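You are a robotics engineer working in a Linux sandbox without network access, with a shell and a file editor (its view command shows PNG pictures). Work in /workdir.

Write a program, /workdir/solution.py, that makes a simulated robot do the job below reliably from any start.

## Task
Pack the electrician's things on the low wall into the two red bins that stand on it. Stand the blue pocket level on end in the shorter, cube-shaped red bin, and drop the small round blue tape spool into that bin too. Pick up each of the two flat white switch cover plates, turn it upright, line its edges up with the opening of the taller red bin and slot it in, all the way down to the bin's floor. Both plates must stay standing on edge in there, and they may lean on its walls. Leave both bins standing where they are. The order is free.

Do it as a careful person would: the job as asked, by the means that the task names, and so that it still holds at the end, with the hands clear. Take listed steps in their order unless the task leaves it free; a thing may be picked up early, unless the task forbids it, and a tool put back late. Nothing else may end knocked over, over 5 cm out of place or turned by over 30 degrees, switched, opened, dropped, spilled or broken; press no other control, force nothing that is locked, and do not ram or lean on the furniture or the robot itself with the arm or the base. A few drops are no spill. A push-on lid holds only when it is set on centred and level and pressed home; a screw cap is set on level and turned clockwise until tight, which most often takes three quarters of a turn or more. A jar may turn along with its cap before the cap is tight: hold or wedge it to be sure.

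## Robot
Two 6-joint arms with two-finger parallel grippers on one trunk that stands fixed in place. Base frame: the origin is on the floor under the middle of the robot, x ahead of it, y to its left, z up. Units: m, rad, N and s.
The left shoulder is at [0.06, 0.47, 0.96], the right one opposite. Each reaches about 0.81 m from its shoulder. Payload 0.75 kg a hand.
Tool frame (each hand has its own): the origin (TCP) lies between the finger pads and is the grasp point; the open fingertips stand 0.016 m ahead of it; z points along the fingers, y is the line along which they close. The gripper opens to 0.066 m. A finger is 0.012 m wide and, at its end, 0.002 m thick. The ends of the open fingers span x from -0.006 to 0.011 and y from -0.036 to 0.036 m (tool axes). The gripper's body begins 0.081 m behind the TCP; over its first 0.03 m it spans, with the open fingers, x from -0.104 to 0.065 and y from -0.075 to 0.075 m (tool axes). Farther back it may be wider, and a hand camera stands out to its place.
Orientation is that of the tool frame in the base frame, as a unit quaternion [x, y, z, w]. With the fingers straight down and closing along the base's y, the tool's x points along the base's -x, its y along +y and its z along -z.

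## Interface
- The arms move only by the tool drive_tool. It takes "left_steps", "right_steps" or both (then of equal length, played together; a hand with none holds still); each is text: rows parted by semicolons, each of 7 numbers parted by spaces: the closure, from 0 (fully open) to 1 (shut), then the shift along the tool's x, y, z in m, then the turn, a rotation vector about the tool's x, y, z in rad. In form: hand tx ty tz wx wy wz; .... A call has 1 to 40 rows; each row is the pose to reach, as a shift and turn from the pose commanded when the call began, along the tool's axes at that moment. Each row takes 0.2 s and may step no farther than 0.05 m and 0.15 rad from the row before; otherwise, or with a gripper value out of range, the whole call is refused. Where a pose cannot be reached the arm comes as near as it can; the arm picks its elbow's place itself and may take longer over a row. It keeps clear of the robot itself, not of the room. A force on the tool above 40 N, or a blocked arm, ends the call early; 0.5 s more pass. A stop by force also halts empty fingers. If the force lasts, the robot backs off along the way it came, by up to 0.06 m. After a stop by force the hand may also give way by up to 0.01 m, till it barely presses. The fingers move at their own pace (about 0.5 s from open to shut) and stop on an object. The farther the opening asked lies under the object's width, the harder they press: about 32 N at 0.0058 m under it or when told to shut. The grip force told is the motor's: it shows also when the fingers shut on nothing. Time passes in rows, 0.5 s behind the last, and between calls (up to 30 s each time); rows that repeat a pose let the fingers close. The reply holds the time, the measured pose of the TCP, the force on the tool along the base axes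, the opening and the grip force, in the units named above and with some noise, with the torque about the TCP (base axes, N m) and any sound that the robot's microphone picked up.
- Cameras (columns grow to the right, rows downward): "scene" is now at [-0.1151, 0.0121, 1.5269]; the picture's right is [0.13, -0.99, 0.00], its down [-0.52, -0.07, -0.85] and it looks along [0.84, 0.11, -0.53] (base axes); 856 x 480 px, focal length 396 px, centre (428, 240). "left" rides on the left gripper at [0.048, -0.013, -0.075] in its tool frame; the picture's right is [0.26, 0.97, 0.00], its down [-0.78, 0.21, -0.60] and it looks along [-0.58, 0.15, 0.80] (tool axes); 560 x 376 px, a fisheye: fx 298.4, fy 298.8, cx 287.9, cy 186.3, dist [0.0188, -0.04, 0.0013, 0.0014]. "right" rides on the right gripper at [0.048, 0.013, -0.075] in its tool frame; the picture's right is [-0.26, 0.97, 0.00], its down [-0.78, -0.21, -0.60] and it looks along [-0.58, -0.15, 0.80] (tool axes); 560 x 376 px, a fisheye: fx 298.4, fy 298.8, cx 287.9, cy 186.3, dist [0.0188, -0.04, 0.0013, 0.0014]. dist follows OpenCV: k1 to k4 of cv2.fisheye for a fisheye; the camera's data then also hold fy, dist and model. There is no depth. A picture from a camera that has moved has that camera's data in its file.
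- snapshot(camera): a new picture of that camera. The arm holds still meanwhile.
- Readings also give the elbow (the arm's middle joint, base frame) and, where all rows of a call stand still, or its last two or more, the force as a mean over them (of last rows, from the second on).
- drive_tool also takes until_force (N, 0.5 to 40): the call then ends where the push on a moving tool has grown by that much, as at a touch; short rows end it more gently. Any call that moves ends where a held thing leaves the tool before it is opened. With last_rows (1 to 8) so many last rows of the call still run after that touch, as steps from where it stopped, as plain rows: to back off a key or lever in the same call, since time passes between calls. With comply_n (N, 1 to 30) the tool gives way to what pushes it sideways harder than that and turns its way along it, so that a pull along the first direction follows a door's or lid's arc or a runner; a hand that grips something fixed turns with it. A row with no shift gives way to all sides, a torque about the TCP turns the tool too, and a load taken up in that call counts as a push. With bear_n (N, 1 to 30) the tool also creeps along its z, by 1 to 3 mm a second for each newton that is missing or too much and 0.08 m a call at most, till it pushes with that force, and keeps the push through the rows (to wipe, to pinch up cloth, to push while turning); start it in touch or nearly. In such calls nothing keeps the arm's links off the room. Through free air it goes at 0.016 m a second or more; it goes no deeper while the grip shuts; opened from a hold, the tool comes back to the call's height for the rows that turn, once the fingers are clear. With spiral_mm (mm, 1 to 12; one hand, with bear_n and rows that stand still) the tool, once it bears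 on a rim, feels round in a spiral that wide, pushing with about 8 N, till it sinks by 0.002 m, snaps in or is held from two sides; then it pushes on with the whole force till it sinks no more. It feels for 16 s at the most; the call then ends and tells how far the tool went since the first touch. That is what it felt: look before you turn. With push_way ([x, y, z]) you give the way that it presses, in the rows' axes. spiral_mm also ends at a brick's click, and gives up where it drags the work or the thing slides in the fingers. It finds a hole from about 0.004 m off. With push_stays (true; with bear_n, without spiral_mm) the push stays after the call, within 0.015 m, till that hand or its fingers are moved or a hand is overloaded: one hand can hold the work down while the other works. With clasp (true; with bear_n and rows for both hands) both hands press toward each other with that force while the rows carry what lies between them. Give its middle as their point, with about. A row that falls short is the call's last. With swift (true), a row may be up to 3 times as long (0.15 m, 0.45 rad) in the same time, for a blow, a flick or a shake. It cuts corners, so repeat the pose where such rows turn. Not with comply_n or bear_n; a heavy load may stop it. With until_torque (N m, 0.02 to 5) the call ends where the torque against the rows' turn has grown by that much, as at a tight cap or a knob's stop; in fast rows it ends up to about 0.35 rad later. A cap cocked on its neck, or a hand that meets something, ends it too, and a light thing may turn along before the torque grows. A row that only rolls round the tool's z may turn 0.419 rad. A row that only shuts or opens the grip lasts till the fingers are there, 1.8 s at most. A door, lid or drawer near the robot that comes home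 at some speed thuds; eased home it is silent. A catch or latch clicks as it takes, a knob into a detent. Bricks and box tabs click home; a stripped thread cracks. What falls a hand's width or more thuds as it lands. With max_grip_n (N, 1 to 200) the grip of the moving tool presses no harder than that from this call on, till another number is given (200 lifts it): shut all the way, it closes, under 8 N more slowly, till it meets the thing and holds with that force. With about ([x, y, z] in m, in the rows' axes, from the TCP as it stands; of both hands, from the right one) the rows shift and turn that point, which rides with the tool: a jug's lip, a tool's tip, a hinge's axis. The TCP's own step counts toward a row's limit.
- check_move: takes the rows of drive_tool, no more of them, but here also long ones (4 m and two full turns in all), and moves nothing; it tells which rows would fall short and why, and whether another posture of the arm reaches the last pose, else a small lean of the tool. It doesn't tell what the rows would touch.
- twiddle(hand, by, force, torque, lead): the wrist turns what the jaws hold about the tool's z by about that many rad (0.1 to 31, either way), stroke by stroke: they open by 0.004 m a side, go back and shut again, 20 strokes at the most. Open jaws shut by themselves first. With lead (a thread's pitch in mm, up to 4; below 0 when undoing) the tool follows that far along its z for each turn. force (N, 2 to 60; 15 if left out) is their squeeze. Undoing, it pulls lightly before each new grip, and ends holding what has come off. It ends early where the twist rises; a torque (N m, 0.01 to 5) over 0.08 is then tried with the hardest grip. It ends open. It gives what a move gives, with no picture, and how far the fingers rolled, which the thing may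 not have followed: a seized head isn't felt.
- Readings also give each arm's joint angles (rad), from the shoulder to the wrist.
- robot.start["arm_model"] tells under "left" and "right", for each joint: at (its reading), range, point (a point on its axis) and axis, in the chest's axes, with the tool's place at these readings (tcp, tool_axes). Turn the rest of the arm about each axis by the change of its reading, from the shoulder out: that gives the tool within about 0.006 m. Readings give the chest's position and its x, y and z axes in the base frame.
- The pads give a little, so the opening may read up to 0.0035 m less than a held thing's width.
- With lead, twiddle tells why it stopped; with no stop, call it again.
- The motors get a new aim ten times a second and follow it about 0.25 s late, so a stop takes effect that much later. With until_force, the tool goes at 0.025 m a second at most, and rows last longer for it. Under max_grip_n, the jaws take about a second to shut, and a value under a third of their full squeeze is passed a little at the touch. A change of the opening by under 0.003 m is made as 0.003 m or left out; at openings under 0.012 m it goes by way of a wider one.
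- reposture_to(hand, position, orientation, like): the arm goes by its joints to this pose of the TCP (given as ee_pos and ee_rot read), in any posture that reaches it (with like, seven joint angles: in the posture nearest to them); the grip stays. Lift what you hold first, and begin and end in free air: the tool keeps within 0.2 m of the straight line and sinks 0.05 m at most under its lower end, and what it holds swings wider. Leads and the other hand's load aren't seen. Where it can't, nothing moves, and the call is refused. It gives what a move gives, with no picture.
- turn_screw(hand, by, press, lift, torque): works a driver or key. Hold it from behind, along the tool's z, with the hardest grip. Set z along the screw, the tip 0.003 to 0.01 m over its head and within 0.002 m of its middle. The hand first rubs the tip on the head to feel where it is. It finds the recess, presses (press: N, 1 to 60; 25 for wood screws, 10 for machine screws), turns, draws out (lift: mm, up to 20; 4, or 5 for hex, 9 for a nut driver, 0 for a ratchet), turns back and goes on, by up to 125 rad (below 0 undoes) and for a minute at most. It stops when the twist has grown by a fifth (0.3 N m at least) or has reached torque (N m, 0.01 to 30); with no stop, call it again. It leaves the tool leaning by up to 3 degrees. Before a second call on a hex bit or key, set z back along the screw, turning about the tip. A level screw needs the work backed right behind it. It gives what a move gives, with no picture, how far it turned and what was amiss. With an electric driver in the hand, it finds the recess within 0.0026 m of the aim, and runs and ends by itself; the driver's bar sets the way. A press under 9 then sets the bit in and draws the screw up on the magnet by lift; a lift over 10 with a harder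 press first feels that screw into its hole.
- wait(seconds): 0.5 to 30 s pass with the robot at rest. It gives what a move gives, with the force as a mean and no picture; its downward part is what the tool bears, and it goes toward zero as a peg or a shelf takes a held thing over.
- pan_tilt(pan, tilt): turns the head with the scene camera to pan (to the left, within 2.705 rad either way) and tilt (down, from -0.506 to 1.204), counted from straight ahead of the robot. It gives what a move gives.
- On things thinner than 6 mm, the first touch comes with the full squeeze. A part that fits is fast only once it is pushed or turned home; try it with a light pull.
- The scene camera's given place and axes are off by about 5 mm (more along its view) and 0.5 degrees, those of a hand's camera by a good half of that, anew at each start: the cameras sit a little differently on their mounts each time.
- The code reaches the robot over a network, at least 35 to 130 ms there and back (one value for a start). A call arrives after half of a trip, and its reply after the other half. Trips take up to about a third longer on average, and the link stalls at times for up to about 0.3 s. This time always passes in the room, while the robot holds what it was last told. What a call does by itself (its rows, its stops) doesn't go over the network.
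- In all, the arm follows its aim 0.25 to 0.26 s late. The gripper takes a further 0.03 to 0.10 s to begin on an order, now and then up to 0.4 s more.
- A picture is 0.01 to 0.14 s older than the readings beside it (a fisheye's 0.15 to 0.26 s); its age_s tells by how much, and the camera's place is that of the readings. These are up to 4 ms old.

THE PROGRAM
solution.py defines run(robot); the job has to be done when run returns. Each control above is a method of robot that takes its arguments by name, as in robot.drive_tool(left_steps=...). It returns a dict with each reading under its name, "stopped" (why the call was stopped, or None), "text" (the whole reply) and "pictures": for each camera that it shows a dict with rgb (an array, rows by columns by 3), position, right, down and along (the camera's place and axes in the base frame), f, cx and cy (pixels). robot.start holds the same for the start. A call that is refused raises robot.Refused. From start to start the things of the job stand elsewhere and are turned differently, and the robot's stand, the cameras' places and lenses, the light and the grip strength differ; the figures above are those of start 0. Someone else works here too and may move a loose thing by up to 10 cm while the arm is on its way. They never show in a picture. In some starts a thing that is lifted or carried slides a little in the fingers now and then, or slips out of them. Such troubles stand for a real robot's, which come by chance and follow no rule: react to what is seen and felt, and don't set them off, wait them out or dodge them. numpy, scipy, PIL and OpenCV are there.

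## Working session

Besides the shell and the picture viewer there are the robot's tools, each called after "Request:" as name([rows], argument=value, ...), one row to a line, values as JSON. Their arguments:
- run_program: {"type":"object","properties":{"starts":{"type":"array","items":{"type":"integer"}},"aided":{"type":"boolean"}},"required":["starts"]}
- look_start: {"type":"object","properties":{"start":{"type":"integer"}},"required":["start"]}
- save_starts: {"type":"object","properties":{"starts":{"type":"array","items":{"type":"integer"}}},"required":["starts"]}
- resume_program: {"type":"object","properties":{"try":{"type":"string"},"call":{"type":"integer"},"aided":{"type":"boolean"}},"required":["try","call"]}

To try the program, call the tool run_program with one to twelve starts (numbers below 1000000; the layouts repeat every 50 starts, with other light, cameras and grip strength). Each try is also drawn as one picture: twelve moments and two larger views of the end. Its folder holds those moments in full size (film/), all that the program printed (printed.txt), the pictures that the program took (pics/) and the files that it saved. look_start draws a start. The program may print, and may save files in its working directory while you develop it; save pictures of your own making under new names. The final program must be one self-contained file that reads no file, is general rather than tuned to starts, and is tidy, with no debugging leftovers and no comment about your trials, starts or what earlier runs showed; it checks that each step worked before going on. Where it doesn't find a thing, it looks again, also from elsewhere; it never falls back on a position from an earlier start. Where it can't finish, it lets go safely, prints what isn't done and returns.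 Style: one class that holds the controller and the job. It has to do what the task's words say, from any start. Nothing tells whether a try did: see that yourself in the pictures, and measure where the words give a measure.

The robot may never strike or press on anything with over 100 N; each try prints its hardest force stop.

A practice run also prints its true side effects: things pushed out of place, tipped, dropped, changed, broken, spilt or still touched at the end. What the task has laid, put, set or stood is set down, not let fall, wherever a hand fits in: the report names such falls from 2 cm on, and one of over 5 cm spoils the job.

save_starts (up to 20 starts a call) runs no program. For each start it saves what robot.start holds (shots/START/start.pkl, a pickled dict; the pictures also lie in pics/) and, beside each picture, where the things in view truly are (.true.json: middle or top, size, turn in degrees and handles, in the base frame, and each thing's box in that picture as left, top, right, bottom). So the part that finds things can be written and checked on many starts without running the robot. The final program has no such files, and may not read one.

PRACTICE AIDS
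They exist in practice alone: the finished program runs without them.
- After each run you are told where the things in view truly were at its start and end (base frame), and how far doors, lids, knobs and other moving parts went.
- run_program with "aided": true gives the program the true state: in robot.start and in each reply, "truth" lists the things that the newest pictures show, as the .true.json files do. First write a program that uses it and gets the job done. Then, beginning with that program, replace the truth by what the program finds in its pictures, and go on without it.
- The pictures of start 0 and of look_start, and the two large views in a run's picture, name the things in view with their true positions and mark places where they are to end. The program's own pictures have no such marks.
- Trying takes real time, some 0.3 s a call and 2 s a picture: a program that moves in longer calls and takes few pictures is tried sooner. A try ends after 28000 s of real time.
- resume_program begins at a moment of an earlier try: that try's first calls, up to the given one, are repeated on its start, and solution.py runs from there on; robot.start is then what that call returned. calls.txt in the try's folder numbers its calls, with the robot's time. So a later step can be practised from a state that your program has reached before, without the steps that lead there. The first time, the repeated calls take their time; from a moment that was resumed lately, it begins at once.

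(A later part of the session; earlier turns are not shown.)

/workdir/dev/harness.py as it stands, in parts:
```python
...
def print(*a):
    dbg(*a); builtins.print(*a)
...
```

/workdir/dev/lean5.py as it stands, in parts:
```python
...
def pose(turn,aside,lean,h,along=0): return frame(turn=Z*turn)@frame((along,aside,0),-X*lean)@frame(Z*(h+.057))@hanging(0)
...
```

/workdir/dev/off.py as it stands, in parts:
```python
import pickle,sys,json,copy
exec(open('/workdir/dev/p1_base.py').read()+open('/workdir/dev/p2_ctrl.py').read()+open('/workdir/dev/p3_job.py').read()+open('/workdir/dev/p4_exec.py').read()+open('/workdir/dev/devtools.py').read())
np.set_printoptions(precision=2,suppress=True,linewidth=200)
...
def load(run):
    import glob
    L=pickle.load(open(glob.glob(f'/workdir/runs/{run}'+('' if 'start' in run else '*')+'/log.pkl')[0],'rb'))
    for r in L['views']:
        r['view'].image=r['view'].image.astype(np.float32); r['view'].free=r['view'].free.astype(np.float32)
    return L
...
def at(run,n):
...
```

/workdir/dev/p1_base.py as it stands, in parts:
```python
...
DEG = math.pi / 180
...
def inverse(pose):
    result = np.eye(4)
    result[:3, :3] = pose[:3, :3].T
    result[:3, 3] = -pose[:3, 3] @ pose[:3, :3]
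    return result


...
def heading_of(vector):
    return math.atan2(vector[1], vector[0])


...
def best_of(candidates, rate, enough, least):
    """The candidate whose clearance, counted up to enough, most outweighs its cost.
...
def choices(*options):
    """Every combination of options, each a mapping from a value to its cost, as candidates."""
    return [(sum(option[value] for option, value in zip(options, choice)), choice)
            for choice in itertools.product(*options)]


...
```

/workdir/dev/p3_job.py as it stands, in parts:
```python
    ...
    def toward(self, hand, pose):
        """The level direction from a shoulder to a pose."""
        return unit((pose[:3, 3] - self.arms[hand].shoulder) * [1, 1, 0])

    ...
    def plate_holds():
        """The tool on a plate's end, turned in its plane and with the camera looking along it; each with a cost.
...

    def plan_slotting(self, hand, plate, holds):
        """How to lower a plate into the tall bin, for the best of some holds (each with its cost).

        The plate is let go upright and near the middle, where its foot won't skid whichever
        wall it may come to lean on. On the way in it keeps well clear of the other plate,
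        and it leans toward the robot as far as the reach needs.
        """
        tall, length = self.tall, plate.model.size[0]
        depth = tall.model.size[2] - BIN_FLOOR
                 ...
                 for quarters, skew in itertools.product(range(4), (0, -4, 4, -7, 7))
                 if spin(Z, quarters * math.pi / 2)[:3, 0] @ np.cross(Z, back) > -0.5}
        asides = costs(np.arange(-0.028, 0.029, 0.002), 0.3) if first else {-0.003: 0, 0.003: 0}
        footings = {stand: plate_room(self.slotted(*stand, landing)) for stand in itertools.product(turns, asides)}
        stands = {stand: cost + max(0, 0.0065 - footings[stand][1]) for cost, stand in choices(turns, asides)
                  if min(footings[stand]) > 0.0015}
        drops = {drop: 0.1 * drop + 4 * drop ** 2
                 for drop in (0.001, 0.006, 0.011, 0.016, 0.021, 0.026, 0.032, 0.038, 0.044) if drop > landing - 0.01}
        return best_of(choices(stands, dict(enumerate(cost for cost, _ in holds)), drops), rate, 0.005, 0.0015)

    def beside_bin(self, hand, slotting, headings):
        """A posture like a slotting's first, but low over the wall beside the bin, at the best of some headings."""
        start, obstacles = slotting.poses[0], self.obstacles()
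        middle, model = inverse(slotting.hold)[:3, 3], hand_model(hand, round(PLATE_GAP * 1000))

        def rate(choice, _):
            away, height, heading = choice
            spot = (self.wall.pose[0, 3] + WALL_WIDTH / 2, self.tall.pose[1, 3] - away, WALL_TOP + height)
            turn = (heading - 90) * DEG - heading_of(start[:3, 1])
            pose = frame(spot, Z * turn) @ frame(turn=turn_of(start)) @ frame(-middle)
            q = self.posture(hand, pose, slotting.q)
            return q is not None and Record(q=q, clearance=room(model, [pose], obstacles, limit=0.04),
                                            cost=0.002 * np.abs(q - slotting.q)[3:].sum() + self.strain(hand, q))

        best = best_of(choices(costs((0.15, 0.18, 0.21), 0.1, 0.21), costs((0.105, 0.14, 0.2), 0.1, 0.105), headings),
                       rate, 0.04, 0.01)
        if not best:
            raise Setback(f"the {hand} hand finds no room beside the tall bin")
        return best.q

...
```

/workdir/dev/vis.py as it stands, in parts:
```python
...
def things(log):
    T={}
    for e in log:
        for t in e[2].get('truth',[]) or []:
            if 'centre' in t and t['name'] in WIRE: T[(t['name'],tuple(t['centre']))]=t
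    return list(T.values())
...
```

```bash
cd /workdir/dev; cat t48.py; cat > t58.py <<'E'
exec(open('off.py').read())
run,n,name=sys.argv[1],int(sys.argv[2]),sys.argv[3]; L=load(run)
P,v=at(L,n); t=P.things[name]
src=open('p3_job.py').read()
print('bin',P.tall.pose[:3,3],heading_of(P.tall.pose[:3,0])/DEG,'toward',heading_of(P.toward('right',P.tall.pose))/DEG)
import textwrap
code=textwrap.dedent(src[src.index('    def plan_slotting'):src.index('    def beside_bin')])
code=code[:code.rindex('    return best_of(choices(stands')]+'''    out=[]
    for stand in stands:
        for k in range(len(holds)):
            r=best_of([(c,(stand,k,d)) for d,c in drops.items()],rate,.005,.0)
            if r: out.append((round(stand[0]/DEG),round(stand[1]*1e3),k,round(r.clearance*1e3,1),round(r.score*1e3-stands[stand]*1e3-holds[k][0]*1e3,1),'foot %.1f'%(min(footings[stand])*1e3),'drop %.0f'%((r.path[-1][2,3]+.0065)*1e3),r.q.round(2)))
    return out
'''
exec(code)
H=[(0,inverse(t.pose))] if t.holder else P.plate_holds()
for o in sorted(plan_slotting(P,'right',t,H),key=lambda o:-o[4])[:int(sys.argv[4]) if len(sys.argv)>4 else 14]: print(*o)
E
python3 t58.py 036_start172 31 "second plate" 25; python3 t58.py 036_start172 39 "second plate";  python3 t58.py 036_start172 54 "second plate"
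```

```text
exec(open('t13.py').read().split("if __name__")[0])
P=layout(28); holds=P.plate_holds()
P.spool.pose=P.level.pose=None
for x,y in eval(sys.argv[1]):
  for rel in eval(sys.argv[2]):
    P.tall.pose=frame((x,y,WALL_TOP+.0675)); P.tall.pose=P.tall.pose@spin(Z,heading_of(P.toward('right',P.tall.pose))+rel*DEG)
    s='D %.2f r%3d'%(np.linalg.norm((P.tall.pose[:3,3]-P.arms['right'].shoulder)[:2]),rel)
    for pl in P.plates: pl.pose=None; pl.packed=False
    for pl in P.plates:
        t0=time.time(); p=P.plan_slotting('right',pl,holds); t1=time.time()
        if not p: s+=' | NONE %.1fs'%(t1-t0); break
        s+=' | %.1fs t%4.0f f%3.0f h%2.0f/%3.0f drop %2.0f tip %2d cl %.1f'%(t1-t0,wrapped(p.stand[0],math.pi)/DEG,p.stand[1]*1e3,heading_of(p.hold[:3,2])/DEG,carried(p.hold,FINGERTIP)[1]*1e3,p.choice[1]*1e3,p.choice[2],p.clearance*1e3)
        pl.inside=P.slotted(*p.stand); pl.pose=P.tall.pose@pl.inside; pl.packed=True
    print(s,flush=True)
bin [ 0.58 -0.13  0.94] 108.58552425718464 toward 33.3846333925481
266 -3 2 2.7 -3.2 foot 4.5 drop 1 [ 0.6   0.54  0.66 -0.13  1.34 -2.83]
270 -3 2 2.6 -3.3 foot 4.9 drop 1 [ 0.59  0.52  0.69 -0.09  1.31 -2.91]
270 3 2 2.6 -3.4 foot 4.9 drop 1 [ 0.6   0.53  0.67 -0.1   1.33 -2.9 ]
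263 -3 2 2.9 -3.7 foot 4.4 drop 1 [ 0.61  0.55  0.64 -0.16  1.37 -2.77]
266 3 2 2.3 -3.8 foot 4.5 drop 1 [ 0.61  0.55  0.63 -0.14  1.36 -2.82]
270 -3 3 2.2 -4.0 foot 4.9 drop 11 [ 0.61  0.32  1.16 -0.26  0.82 -2.75]
270 3 3 2.2 -4.0 foot 4.9 drop 11 [ 0.63  0.33  1.14 -0.27  0.83 -2.74]
266 -3 3 3.3 -4.3 foot 4.5 drop 16 [ 0.63  0.51  0.79 -0.25  1.14 -2.78]
266 3 3 3.3 -4.3 foot 4.5 drop 16 [ 0.64  0.53  0.77 -0.25  1.15 -2.77]
274 3 2 2.7 -4.3 foot 4.5 drop 1 [ 0.59  0.52  0.7  -0.06  1.3  -2.98]
263 3 2 2.2 -4.7 foot 4.4 drop 1 [ 0.62  0.57  0.6  -0.17  1.38 -2.77]
263 -3 3 3.2 -5.2 foot 4.4 drop 16 [ 0.64  0.53  0.76 -0.29  1.17 -2.72]
263 3 3 3.2 -5.2 foot 4.4 drop 16 [ 0.65  0.55  0.73 -0.3   1.19 -2.71]
274 -3 3 2.0 -5.8 foot 4.5 drop 11 [ 0.59  0.31  1.17 -0.17  0.79 -2.87]
274 3 3 1.8 -5.8 foot 4.5 drop 11 [ 0.61  0.32  1.16 -0.19  0.8  -2.86]
274 -3 2 1.2 -6.0 foot 4.5 drop 1 [ 0.58  0.3   1.11 -0.08  0.97 -2.94]
277 3 3 3.0 -7.6 foot 4.4 drop 16 [ 0.59  0.31  1.17 -0.12  0.78 -2.95]
-7 3 4 4.2 -7.8 foot 8.5 drop 32 [0.25 0.6  0.85 1.21 1.44 1.44]
270 -3 4 4.0 -8.1 foot 4.9 drop 32 [ 0.63  0.32  1.26 -0.45  0.64 -2.6 ]
270 3 4 4.0 -8.1 foot 4.9 drop 32 [ 0.64  0.33  1.25 -0.46  0.65 -2.59]
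-7 -3 4 5.1 -8.2 foot 8.5 drop 32 [0.24 0.51 1.05 1.29 1.36 1.21]
277 -3 3 1.4 -8.3 foot 4.4 drop 11 [ 0.58  0.31  1.18 -0.11  0.77 -2.96]
-7 3 5 6.4 -8.5 foot 8.5 drop 32 [0.22 0.58 0.82 1.12 1.48 1.47]
270 -3 5 4.0 -8.8 foot 4.9 drop 32 [ 0.64  0.27  1.27 -0.37  0.75 -2.67]
270 3 5 4.0 -8.8 foot 4.9 drop 32 [ 0.66  0.28  1.26 -0.38  0.75 -2.65]
bin [ 0.58 -0.13  0.94] 108.63042876541985 toward 33.30563983668033
270 -3 0 0.4 -7.3 foot 4.9 drop 1 [ 0.59  0.24  1.15 -0.11  0.99 -2.84]
274 3 0 0.5 -8.3 foot 4.5 drop 1 [ 0.59  0.24  1.15 -0.08  0.98 -2.92]
bin [ 0.58 -0.13  0.94] 108.68077097054085 toward 33.30176074350393
266 -3 0 1.6 -3.6 foot 4.5 drop 1 [ 0.6   0.39  0.91 -0.14  1.19 -2.79]
270 3 0 1.5 -3.9 foot 4.9 drop 1 [ 0.61  0.39  0.91 -0.11  1.17 -2.86]
263 -3 0 1.8 -3.9 foot 4.4 drop 1 [ 0.61  0.4   0.89 -0.17  1.2  -2.72]
270 -3 0 1.5 -4.0 foot 4.9 drop 1 [ 0.59  0.38  0.92 -0.1   1.16 -2.87]
266 3 0 1.2 -4.1 foot 4.5 drop 1 [ 0.62  0.4   0.89 -0.15  1.2  -2.78]
274 3 0 1.6 -5.0 foot 4.5 drop 1 [ 0.59  0.38  0.93 -0.07  1.15 -2.95]
263 3 0 1.0 -5.0 foot 4.4 drop 1 [ 0.62  0.42  0.87 -0.17  1.22 -2.71]
274 -3 0 1.2 -5.6 foot 4.5 drop 1 [ 0.58  0.38  0.94 -0.06  1.15 -2.96]
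```

```bash
cd /workdir/dev; ls; wc -l p[1-5]*.py; cat build.sh; cat sum.sh; cat t58.py
```

```text
bak
build.sh
devtools.py
e1.py
e2.py
e3.py
e4.py
ed.py
harness.py
lean2.py
lean3.py
lean4.py
lean5.py
lean6.py
lean7.py
lean8.py
lean9.py
lean_sim.py
lib.py
off.py
offbak.py
p1_base.py
p2_ctrl.py
p3_job.py
p4_exec.py
p4_old.py
p5_run.py
rel.py
sheet.py
show.sh
sum.sh
t1.py
t10.py
t11.py
t12.py
t13.py
t13b.py
t14.py
t15.py
t16.py
t17.py
t18.py
t19.py
t2.py
t20.py
t21.py
t22.py
t23.py
t24.py
t25.py
t26.py
t27.py
t28.py
t29.py
t3.py
t30.py
t31.py
t32.py
t33.py
t34.py
t35.py
t36.py
t37.py
t38.py
t39.py
t4.py
t40.py
t41.py
t42.py
t42b.py
t43.py
t44.py
t45.py
t46.py
t47.py
t48.py
t49.py
t5.py
t50.py
t51.py
t52.py
t53.py
t54.py
t55.py
t56.py
t57.py
t58.py
t6.py
t7.py
t8.py
t9.py
track.py
vis.py
vv.py
x1.py
x2.py
x3.py
x4.py
   420 p1_base.py
   636 p2_ctrl.py
   368 p3_job.py
   579 p4_exec.py
   339 p4_old.py
     4 p5_run.py
  2346 total
#!/bin/bash
cd /workdir/dev
if [ "$1" = final ]; then cat p1_base.py p2_ctrl.py p3_job.py p4_exec.py p5_run.py > ../solution.py
else cat p1_base.py p2_ctrl.py p3_job.py p4_exec.py devtools.py harness.py $1 > ../solution.py; fi
python3 -m py_compile ../solution.py && wc -l ../solution.py
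#!/bin/bash
# slotting outcomes of runs
for d in "$@"; do echo "== $(basename $d)"; grep -E "TRUTH.*switch|SLOTTED|Setback|SHOWN|DISTRUST|RECONS|STOP|REFUSED|Trace|Error" $d/debug.txt | sed "s/'switch c', //g; s/('tall par'/(bin/; s/  */ /g" | uniq | head -${N:-14} | cut -c1-${W:-150}; done
exec(open('off.py').read())
run,n,name=sys.argv[1],int(sys.argv[2]),sys.argv[3]; L=load(run)
P,v=at(L,n); t=P.things[name]
src=open('p3_job.py').read()
print('bin',P.tall.pose[:3,3],heading_of(P.tall.pose[:3,0])/DEG,'toward',heading_of(P.toward('right',P.tall.pose))/DEG)
import textwrap
code=textwrap.dedent(src[src.index('    def plan_slotting'):src.index('    def beside_bin')])
code=code[:code.rindex('    return best_of(choices(stands')]+'''    out=[]
    for stand in stands:
        for k in range(len(holds)):
            r=best_of([(c,(stand,k,d)) for d,c in drops.items()],rate,.005,.0)
            if r: out.append((round(stand[0]/DEG),round(stand[1]*1e3),k,round(r.clearance*1e3,1),round(r.score*1e3-stands[stand]*1e3-holds[k][0]*1e3,1),'foot %.1f'%(min(footings[stand])*1e3),'drop %.0f'%((r.path[-1][2,3]+.0065)*1e3),r.q.round(2)))
    return out
'''
exec(code)
H=[(0,inverse(t.pose))] if t.holder else P.plate_holds()
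for o in sorted(plan_slotting(P,'right',t,H),key=lambda o:-o[4])[:int(sys.argv[4]) if len(sys.argv)>4 else 14]: print(*o)
```

```bash
cd /workdir/dev; cat p3_job.py
```

```text
    # ------------------------------------------------------------ planning

    def passage(self, hand, poses, gap, obstacles, needed, **notes):
        """Rates a path of the hand by its clearance and by the strain of the arm."""
        if not all(self.postures(hand, pose) for pose in poses):
            return None
        space = room(hand_model(hand, round(gap * 1000)), poses[::-1], obstacles, needed)
        entry = space > needed and self.entry(hand, poses)
        return entry and Record(hand=hand, poses=poses, gap=gap, clearance=space, q=entry.q, cost=entry.cost, **notes)

    def viewpoint(self, hand, target, slant, distance, swerve=0):
        """A posture whose camera looks down at a point from about that slant and distance."""
        obstacles, heading = self.obstacles(), heading_of(target - self.arms[hand].shoulder)
        model = hand_model(hand, round(FULL_GAP * 1000))

        def rate(choice, needed):
            turned, slanted, roll, away = choice
            pose = (frame(target) @ pointing(heading + turned * DEG, slanted * DEG, roll * DEG)
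                    @ frame(-Z * away, Y * 25 * DEG) @ frame(-CAMERA))
            entry = self.entry(hand, [pose])
            return entry and Record(q=entry.q, cost=entry.cost, clearance=room(model, [pose], obstacles, limit=0.05))

        best = best_of(choices(costs((swerve - 25, swerve, swerve + 25), 0.0002, swerve),
                               costs(range(slant, slant + 50, 8), 0.0005, slant),
                               costs((0, -90, 90, -150, 150), 0.00001),
                               costs((distance - 0.03, distance, distance + 0.04), 0.1, distance)), rate, 0.05, 0.02)
        if not best:
            raise Setback(f"the {hand} hand finds no place to look from")
        return best.q

    def toward(self, hand, pose):
        """The level direction from a shoulder to a pose."""
        return unit((pose[:3, 3] - self.arms[hand].shoulder) * [1, 1, 0])

    def stand_off(self, hand, pose, shift):
        """A shifted tool pose that leans toward the robot as far as the arm's reach needs."""
        back, arm = np.cross(self.toward(hand, pose), Z), self.arms[hand]
        for lean in range(0, 21, 4):
            moved = frame(pose[:3, 3] + shift, back * lean * DEG) @ frame(-pose[:3, 3]) @ pose
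            if np.linalg.norm(moved[:3, 3] - moved[:3, 2] * arm.palm - arm.shoulder) < 0.965 * (arm.upper + arm.fore):
                break
        return moved

    def plan_standing(self, hand, grip):
        """How to lower the level, held like this, into a far corner of the cube bin."""
        obstacles, (length, width, thick) = self.obstacles(self.level), self.level.model.size
        floor = frame(Z * (BIN_FLOOR - self.cube.model.size[2] / 2))
        half = self.cube.model.size[0] / 2 - 0.005 - BIN_WALL - 0.005
        corners = {corner: 0.004 * (1 - unit(self.cube.pose[:3, :2] @ corner) @ self.toward(hand, self.cube.pose))
                   for corner in itertools.product((-1, 1), repeat=2)}

        def rate(choice, needed):
            corner, turn = choice
            foot = np.abs(spin(Z, turn * DEG)[:2, :2]) @ [width / 2, thick / 2]
            stand = floor @ frame((*(corner * (half - foot)), length / 2)) @ hanging(turn * DEG)
            path = [frame(Z * height) @ stand for height in (0.11, 0.07, 0.03, 0)]
            poses = [self.cube.pose @ pose @ inverse(grip) for pose in path]
            poses.append(poses[-1] @ frame(-Z * 0.06))
            return self.passage(hand, poses, width + 0.02, obstacles, needed, path=path)

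        turns = {turn: 0.003 * (turn % 90 > 0) for turn in range(0, 360, 30)}
        return best_of(choices(corners, turns), rate, 0.012, 0.003)

    def plan_level(self, hand):
        """A grip across the level, toward the end that will be its top."""
        obstacles = self.obstacles(self.level, wall=False)
        wall = placed(WALL, frame(-Z * 0.008) @ self.wall.pose)
        obstacles, standing = joined([obstacles, wall]), {}

        def rate(choice, needed):
            end, cant, up, tilt, roll = choice
            hold = frame((-up, 0, 0.0002 * abs(cant) - 0.003)) @ pointing(0, tilt * DEG, roll * DEG) @ frame(-FINGERTIP)
            grasp = self.level.pose @ spin(Z, end * DEG) @ spin(X, cant * DEG) @ hold
            poses = [self.stand_off(hand, grasp, -0.06 * grasp[:3, 2]), grasp]
            pick = self.passage(hand, poses, FULL_GAP, obstacles, needed, end=spin(Z, end * DEG))
            if pick and choice[2:] not in standing:
                standing[choice[2:]] = self.plan_standing(hand, inverse(hold))
            if pick and standing[choice[2:]]:
                pick.cost += 0.012 - standing[choice[2:]].score
                return pick
            return None

        return best_of(choices({0: 0, 180: 0}, costs((0, -6, 6, -12, 12), 0.0003),
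                               costs((0.015, 0.025, 0.035, 0.045, 0.06), 0.1, 0.025),
                               costs((0, 15, 30, 45), 0.00005, 30), {0: 0, 180: 0.003}), rate, 0.012, 0.003)

    def plan_hoist(self, hand):
        """How to raise the level till it has room to turn: flat and along the wall, where it would stay if it fell."""
        arm, grip, obstacles = self.arms[hand], self.level.pose, self.obstacles()
        body = joined([hand_model(hand, 32), placed(self.level.model.body, grip)])
        start = self.tool_at(hand, arm.goal)
        middle = carried(start, grip[:3, 3])
        askew = wrapped(math.pi / 2 - heading_of(start[:3, :3] @ grip[:3, 0]), math.pi)
        aside = self.wall.pose[0, 3] + WALL_WIDTH / 2 - middle[0]
        rise = WALL_TOP + self.cube.model.size[2] + 0.04 - middle[2]

        def rate(choice, _):
            along, *shares = choice
            lined_up = [frame(middle + X * aside * share + Y * along, Z * askew * share) @ frame(-middle) @ start
                        for share in shares]
            poses = [self.stand_off(hand, pose, Z * rise * part) for pose, part in zip(lined_up, (0.25, 1))]
            path = subdivided([start, *poses], 0.016, 0.1)[1:]
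            return self.trace(hand, path, arm.goal) and Record(poses=poses, clearance=room(body, path, obstacles))

        return best_of(choices(costs((0, -0.02, 0.02), 0.03), costs((1, 0.5, 0), 0.002, 1),
                               costs((1, 0.7, 0.4, 0), 0.006, 1)), rate, 0.012, 0.003)

    def plan_spool(self, hand, lying, least=0.003):
        """A grip across the middle of the spool's upper flange, with the spool lying at a pose."""
        wall = placed(WALL, frame(-Z * 0.009) @ self.wall.pose)
        obstacles = joined([self.obstacles(self.spool, wall=False), wall])
        heading = heading_of(lying[:3, 3] - self.arms[hand].shoulder)

        def rate(choice, needed):
            swerve, tilt = choice
            grasp = (frame(lying[:3, 3] - Z * 0.001, Z * (heading + swerve * DEG))
                     @ frame(X * 0.007 * math.tan(tilt * DEG)) @ pointing(0, tilt * DEG) @ frame(-FINGERTIP))
            poses = [self.stand_off(hand, grasp, -0.05 * grasp[:3, 2]), grasp]
            return self.passage(hand, poses, FULL_GAP, obstacles, needed, end=np.eye(4))

        return best_of(choices(costs(range(-75, 76, 15), 0.00003), costs((0, 10, 20, 30, 38, 45), 0.00008, 10)),
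                       rate, 0.01, least)

    def plan_laying(self, hand, insets, alongs, for_other=False):
        """How to lay the load on the wall, at the best of some places; if asked, within the other hand's reach.

        It is laid flat, or with one end first where the hand would else meet the wall.
        """
        load, things = self.held(hand), self.obstacles(wall=False)
        obstacles = joined([things, placed(WALL, frame(-Z * 0.009) @ self.wall.pose)])
        gap = min(FULL_GAP, self.reading[f"{hand}_finger_gap"] + 0.025)

        def rate(choice, needed):
            inset, along, swerve, tip = choice
            spot = np.array([self.wall.pose[0, 3] + inset, along, WALL_TOP + load.model.size[2] / 2])
            lying = frame(spot, Z * swerve * DEG) @ frame(turn=turn_of(load.lay_at))
            tipped = frame(spot, np.cross(Z, lying[:3, :3] @ load.pose[2, :3]) * tip * DEG) @ frame(-spot) @ lying
            tipped[2, 3] += WALL_TOP - placed(load.model.body, tipped).points[:, 2].min()
            down = tipped @ inverse(load.pose)
            poses = [self.stand_off(hand, down, Z * 0.04), down, self.stand_off(hand, down, -0.045 * down[:3, 2])]
            plan = self.passage(hand, poses, gap, obstacles, needed,
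                                path=[inverse(self.wall.pose) @ pose @ load.pose for pose in poses[:2]])
            pickup = plan and (self.plan_spool(other_hand(hand), frame(spot), needed) if for_other else plan)
            if pickup:
                plan.clearance = min(plan.clearance, pickup.clearance, room(load.model.body, [lying], things))
                plan.cost += pickup.cost
            return pickup and plan

        return best_of(choices(insets, alongs, costs(range(-45, 46, 15), 0.00002), costs((0, 25, 45), 0.0004)),
                       rate, 0.008, 0.002)

    def plan_carry(self, hand):
        """Where to bring the spool, low along the wall, before it rises to the cube bin's rim."""
        arm, grip, obstacles = self.arms[hand], self.spool.pose, self.obstacles()
        body = joined([hand_model(hand, 52), placed(self.spool.model.body, grip)])
        beside = self.place(self.spool)[1, 3] - self.cube.pose[1, 3]

        def rate(choice, _):
            away, swerve = choice
            spot = np.array([self.wall.pose[0, 3] + WALL_WIDTH / 2, self.cube.pose[1, 3] + math.copysign(away, beside),
                             WALL_TOP + 0.04])
            turn = pointing(heading_of(spot - arm.shoulder) + swerve * DEG, math.acos(min(1.0, abs(grip[2, 2]))))
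            pose = frame(spot - turn[:3, :3] @ grip[:3, 3]) @ turn
            q = self.posture(hand, pose, arm.goal)
            return q is not None and Record(q=q, clearance=room(body, [pose], obstacles, limit=0.03),
                                            cost=self.strain(hand, q))

        aways = costs([away for away in (0.12, 0.14, 0.16, 0.19) if away < abs(beside) - 0.04], 0.1)
        return best_of(choices(aways, costs(range(-45, 46, 15), 0.00003)), rate, 0.03, 0.012)

    def plan_drop(self, hand):
        """How to bring the spool as far down into the cube bin as the fingers fit, beside the level."""
        obstacles, grip = self.obstacles(), self.spool.pose
        held_tilt = math.acos(min(1.0, abs(grip[2, 2]))) / DEG
        rim = self.cube.pose[:3, 3] + Z * self.cube.model.size[2] / 2
        away = unit((rim - self.level.pose[:3, 3]) * [1, 1, 0]) if self.level.packed else np.zeros(3)
        heading = heading_of(self.toward(hand, self.cube.pose))

        def rate(choice, needed):
            swerve, tilt, aside, depth = choice
            spot = rim + away * aside - Z * depth
            turn = pointing(heading + swerve * DEG, tilt * DEG)
            poses = [frame(spot + Z * up - turn[:3, :3] @ grip[:3, 3]) @ turn for up in (depth + 0.035, 0.015, 0)]
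            plan = self.passage(hand, poses, 0.06, obstacles, needed,
                                path=[inverse(self.cube.pose) @ pose @ grip for pose in poses])
            if plan:
                fall = [frame(spot), frame((*spot[:2], WALL_TOP + 0.03))]
                plan.clearance = min(plan.clearance, room(self.spool.model.body, fall, obstacles) + 0.002)
            return plan

        return best_of(choices(costs(range(-60, 61, 15), 0.00001), costs((0, 10, 20, 30, 40), 0.00004, held_tilt),
                               costs((0.004, 0.009, 0.014, 0.019), 0.05, 0.014),
                               costs((0.03, 0.022, 0.014, 0.006, -0.002, -0.012), 0.15, 0.03)), rate, 0.006, 0.002)

    @staticmethod
    def plate_holds():
        """The tool on a plate's end, turned in its plane and with the camera looking along it; each with a cost.

        A grip beyond the middle lets the fingers deeper into the bin, one before it lengthens the reach.
        """
        holds = []
        for angle, beyond, depth, cost in ((0, 0, 0.015, 0), (15, 0.008, 0.015, 0.0003),
                                           (30, 0.016, 0.015, 0.0006), (45, 0.024, 0.015, 0.0009),
                                           (60, 0.024, 0.015, 0.0012), (55, 0, 0.013, 0.002),
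                                           (55, -0.018, 0.012, 0.003), (70, -0.018, 0.012, 0.004)):
            tip = frame((depth - MODELS["plate"].size[0] / 2, beyond, 0))
            holds.append((cost, tip @ pointing(angle * DEG, math.pi / 2, math.pi / 2) @ frame(-FINGERTIP)))
        return holds

    def slotted(self, turn, aside, height=0.0, lean=0.0):
        """A plate on edge in the tall bin, in the bin's frame: turned, set aside, raised and leaning."""
        foot = frame(Z * (BIN_FLOOR - self.tall.model.size[2] / 2), Z * turn) @ frame(Y * aside, -X * lean)
        return foot @ frame(Z * (height + MODELS["plate"].size[0] / 2)) @ hanging(0)

    def plan_slotting(self, hand, plate, holds):
        """How to lower a plate into the tall bin, for the best of some holds (each with its cost).

        The plate is let go upright and near the middle, where its foot won't skid whichever
        wall it may come to lean on. On the way in it keeps well clear of the other plate,
        and it leans toward the robot as far as the reach needs.
        """
        tall, length = self.tall, plate.model.size[0]
        depth = tall.model.size[2] - BIN_FLOOR
        back = tall.pose[:3, :3].T @ np.cross(self.toward(hand, tall.pose), Z)
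        obstacles, walls = self.obstacles(plate), placed(tall.model.body, tall.pose)
        first = next((other for other in self.plates if other.packed), None)
        taken = first and placed(solid(first.model.skins[0] * [1, 1.3, 1]), first.pose)
        landing = 0.03 if first and slant_of(first.pose) > 30 * DEG else 0.005

        def on_the_way(turn, aside, drop, tip, height):
            share = min(1.0, (height - drop) / (depth - drop))
            if first:
                beside = carried(spin(Z, -turn) @ first.inside, X * length / 2)[1]
                aside += share * (math.copysign(0.019, aside - beside) - aside)
            tip *= DEG * share ** 1.7
            pose = self.slotted(turn, aside, height + 0.035 * math.sin(tip))
            pivot = carried(pose, X * (length - np.clip(depth - height, 0, length)) / 2)
            return frame(pivot, back * tip) @ frame(-pivot) @ pose

        def plate_room(pose):
            """The room to the walls, which may guide the plate deep in the bin, and to the other plate."""
            body = placed(plate.model.body, tall.pose @ pose)
            return (clearance(body, walls, 0.02) + 0.0035 * ramp(pose[2, 3], 0.06, 0.01),
                    clearance(body, taken, 0.02) if first else 0.02)

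        def way_in(hold, stand, drop, tip, needed):
            heights = depth + 0.014, *np.linspace(depth - 0.012, drop, 5)
            path = [on_the_way(*stand, drop, tip, height) for height in heights]
            plan = self.passage(hand, [tall.pose @ pose @ hold for pose in path], PLATE_GAP, obstacles, needed,
                                path=path, hold=hold, stand=stand)
            if plan:
                plan.clearance = min(plan.clearance, *footings[stand], *(min(plate_room(pose)) for pose in path[:-1]))
                plan.cost += tip * 0.00003
            return plan

        def rate(choice, needed):
            stand, k, drop = choice
            last = tall.pose @ self.slotted(*stand, drop) @ holds[k][1]
            if min(footings[stand]) <= needed or not self.passage(hand, [last], PLATE_GAP, obstacles, needed):
                return None
            return best_of([(tip * 0.00003, tip) for tip in (0, 8, 16, 24, 32)],
                           partial(way_in, holds[k][1], stand, drop), 0.005, needed)

        turns = {(quarters * 90 + skew) * DEG: 0.003 * (quarters % 2) + 0.00003 * skew ** 2
                 for quarters, skew in itertools.product(range(4), (0, -4, 4, -7, 7))
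                 if spin(Z, quarters * math.pi / 2)[:3, 0] @ np.cross(Z, back) > -0.5}
        asides = costs(np.arange(-0.028, 0.029, 0.002), 0.3) if first else {-0.003: 0, 0.003: 0}
        footings = {stand: plate_room(self.slotted(*stand, landing)) for stand in itertools.product(turns, asides)}
        stands = {stand: cost + max(0, 0.0065 - footings[stand][1]) for cost, stand in choices(turns, asides)
                  if min(footings[stand]) > 0.0015}
        drops = {drop: 0.1 * drop + 4 * drop ** 2
                 for drop in (0.001, 0.006, 0.011, 0.016, 0.021, 0.026, 0.032, 0.038, 0.044) if drop > landing - 0.01}
        return best_of(choices(stands, dict(enumerate(cost for cost, _ in holds)), drops), rate, 0.005, 0.0015)

    def beside_bin(self, hand, slotting, headings):
        """A posture like a slotting's first, but low over the wall beside the bin, at the best of some headings."""
        start, obstacles = slotting.poses[0], self.obstacles()
        middle, model = inverse(slotting.hold)[:3, 3], hand_model(hand, round(PLATE_GAP * 1000))

        def rate(choice, _):
            away, height, heading = choice
            spot = (self.wall.pose[0, 3] + WALL_WIDTH / 2, self.tall.pose[1, 3] - away, WALL_TOP + height)
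            turn = (heading - 90) * DEG - heading_of(start[:3, 1])
            pose = frame(spot, Z * turn) @ frame(turn=turn_of(start)) @ frame(-middle)
            q = self.posture(hand, pose, slotting.q)
            return q is not None and Record(q=q, clearance=room(model, [pose], obstacles, limit=0.04),
                                            cost=0.002 * np.abs(q - slotting.q)[3:].sum() + self.strain(hand, q))

        best = best_of(choices(costs((0.15, 0.18, 0.21), 0.1, 0.21), costs((0.105, 0.14, 0.2), 0.1, 0.105), headings),
                       rate, 0.04, 0.01)
        if not best:
            raise Setback(f"the {hand} hand finds no room beside the tall bin")
        return best.q

    def plan_pickup(self, hand, plate, lying, hold, needed=0.004):
        """How to pinch a plate, lying at a pose, by an end that stands out over the wall's edge."""
        obstacles, plans = self.obstacles(plate), []
        for end in (spin(Z, 0), spin(Z, math.pi), spin(X, math.pi), spin(Y, math.pi)):
            grasp = frame(Z * 0.001) @ lying @ end @ hold
            if grasp[0, 2] > 0.4 and grasp[0, 3] < self.wall.pose[0, 3]:
                before = grasp @ frame(-Z * 0.045)
                poses = [frame(Z * 0.04) @ before, before, grasp]
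                plans.append(self.passage(hand, poses, 0.036, obstacles, needed, end=end))
        return max(filter(None, plans), key=lambda plan: min(plan.clearance, 0.008) - plan.cost, default=None)

    def plan_stroke(self, hand, plate, start, finish, needed=0.002):
        """How to set both fingertips on a plate to slide it from one pose to another."""
        obstacles, turn = self.obstacles(plate, wall=False), apart(start, finish)[1]
        half = plate.model.size / 2

        def rate(choice, needed):
            skew, gap, along, flip, tilt = choice
            touch = frame((along, 0, half[2]), Z * (skew + flip) * DEG)
            if np.any(np.abs(carried(touch, np.outer((-gap / 2, gap / 2), Y))[:, :2]) > half[:2] - 0.009):
                return None
            hold = touch @ pointing(0, tilt * DEG) @ frame(-FINGERTIP - X * 0.005 * (tilt > 0))
            poses = [between(start, finish, share) @ hold for share in (0, 0.5, 1)]
            above = [self.stand_off(hand, pose, Z * 0.04) for pose in poses[::2]]
            return self.passage(hand, [above[0], *poses, above[1]], gap, obstacles, needed, hold=hold)

        return best_of(choices(costs((90, 70, 110, 50, 130, 25, 155, 0), 0.00002, 90),
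                               {FULL_GAP: 0, 0.044: 0.001 + 0.004 * turn},
                               costs((0, -0.012, 0.012, -0.025, 0.025), 0.1), {0: 0, 180: 0},
                               costs((0, 15, 30, 42), 0.00005)), rate, 0.01, needed)

    def plan_sliding(self, hand, plate, hold):
        """The first of the strokes that bring a plate to where it can be pinched."""
        obstacles, start = self.obstacles(plate, wall=False), plate.pose
        yaw, (x, y, z) = heading_of(start[:3, 0]), start[:3, 3]
        cramped = min(0.0, clearance(placed(plate.model.body, start), obstacles) - 0.005)

        @lru_cache(maxsize=None)
        def pickup(inset, shift, heading):
            lying = frame((self.wall.pose[0, 3] + inset, y + shift, z), Z * heading * DEG)
            return self.plan_pickup(hand, plate, lying, hold)

        @lru_cache(maxsize=None)
        def stroke(a, b):
            return self.plan_stroke(hand, plate, frame((*a[:2], z), Z * a[2]), frame((*b[:2], z), Z * b[2]))

        def rate(choice, needed):
            inset, shift, heading, way, shift_first = choice
            turn = wrapped(heading * DEG - yaw, math.pi)
            turn -= way * math.copysign(math.pi, turn)
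            goal = np.array([self.wall.pose[0, 3] + inset, y + shift, yaw + turn])
            stops = [np.array([x, y, yaw])] + [np.array([(x + goal[0]) / 2, y + shift, yaw])] * shift_first
            stops += list(np.linspace(stops[-1], goal, math.ceil(abs(turn) / (42 * DEG) + 1e-6) + 1)[1:])
            poses = [frame((*stop[:2], z), Z * stop[2]) for stop in stops]
            plan = pickup(inset, shift, heading)
            if not plan or plan.clearance <= needed:
                return None
            sweep = room(plate.model.body, subdivided(poses, 0.012, 0.15)[1:], obstacles, limit=0.01)
            space = min(plan.clearance, 0.0075 + (sweep - cramped / 2) / 2)
            strokes = []
            for a, b in zip(stops, stops[1:]):
                strokes.append(space > needed and stroke(tuple(a.round(4)), tuple(b.round(4))))
                if not strokes[-1]:
                    return None
                space = min(space, strokes[-1].clearance)
            return Record(**{**vars(strokes[0]), "clearance": space, "cost": plan.cost}, finish=poses[1])

        candidates = choices({0.026: 0, 0.022: 0.0007, 0.018: 0.002},
                             costs((0, -0.008, 0.008, -0.016, 0.016, -0.03, 0.03, -0.05, 0.05), 0.03),
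                             {heading: 0 for heading in range(-50, 51, 10)}, {0: 0, 1: 0}, {0: 0, 1: 0.001})
        turns = {(heading, way): abs(way * math.pi - abs(wrapped(heading * DEG - yaw, math.pi)))
                 for heading in range(-50, 51, 10) for way in (0, 1)}
        return best_of([(cost + 0.0015 * turns[choice[2:4]], choice) for cost, choice in candidates], rate, 0.01, 0.003)
```

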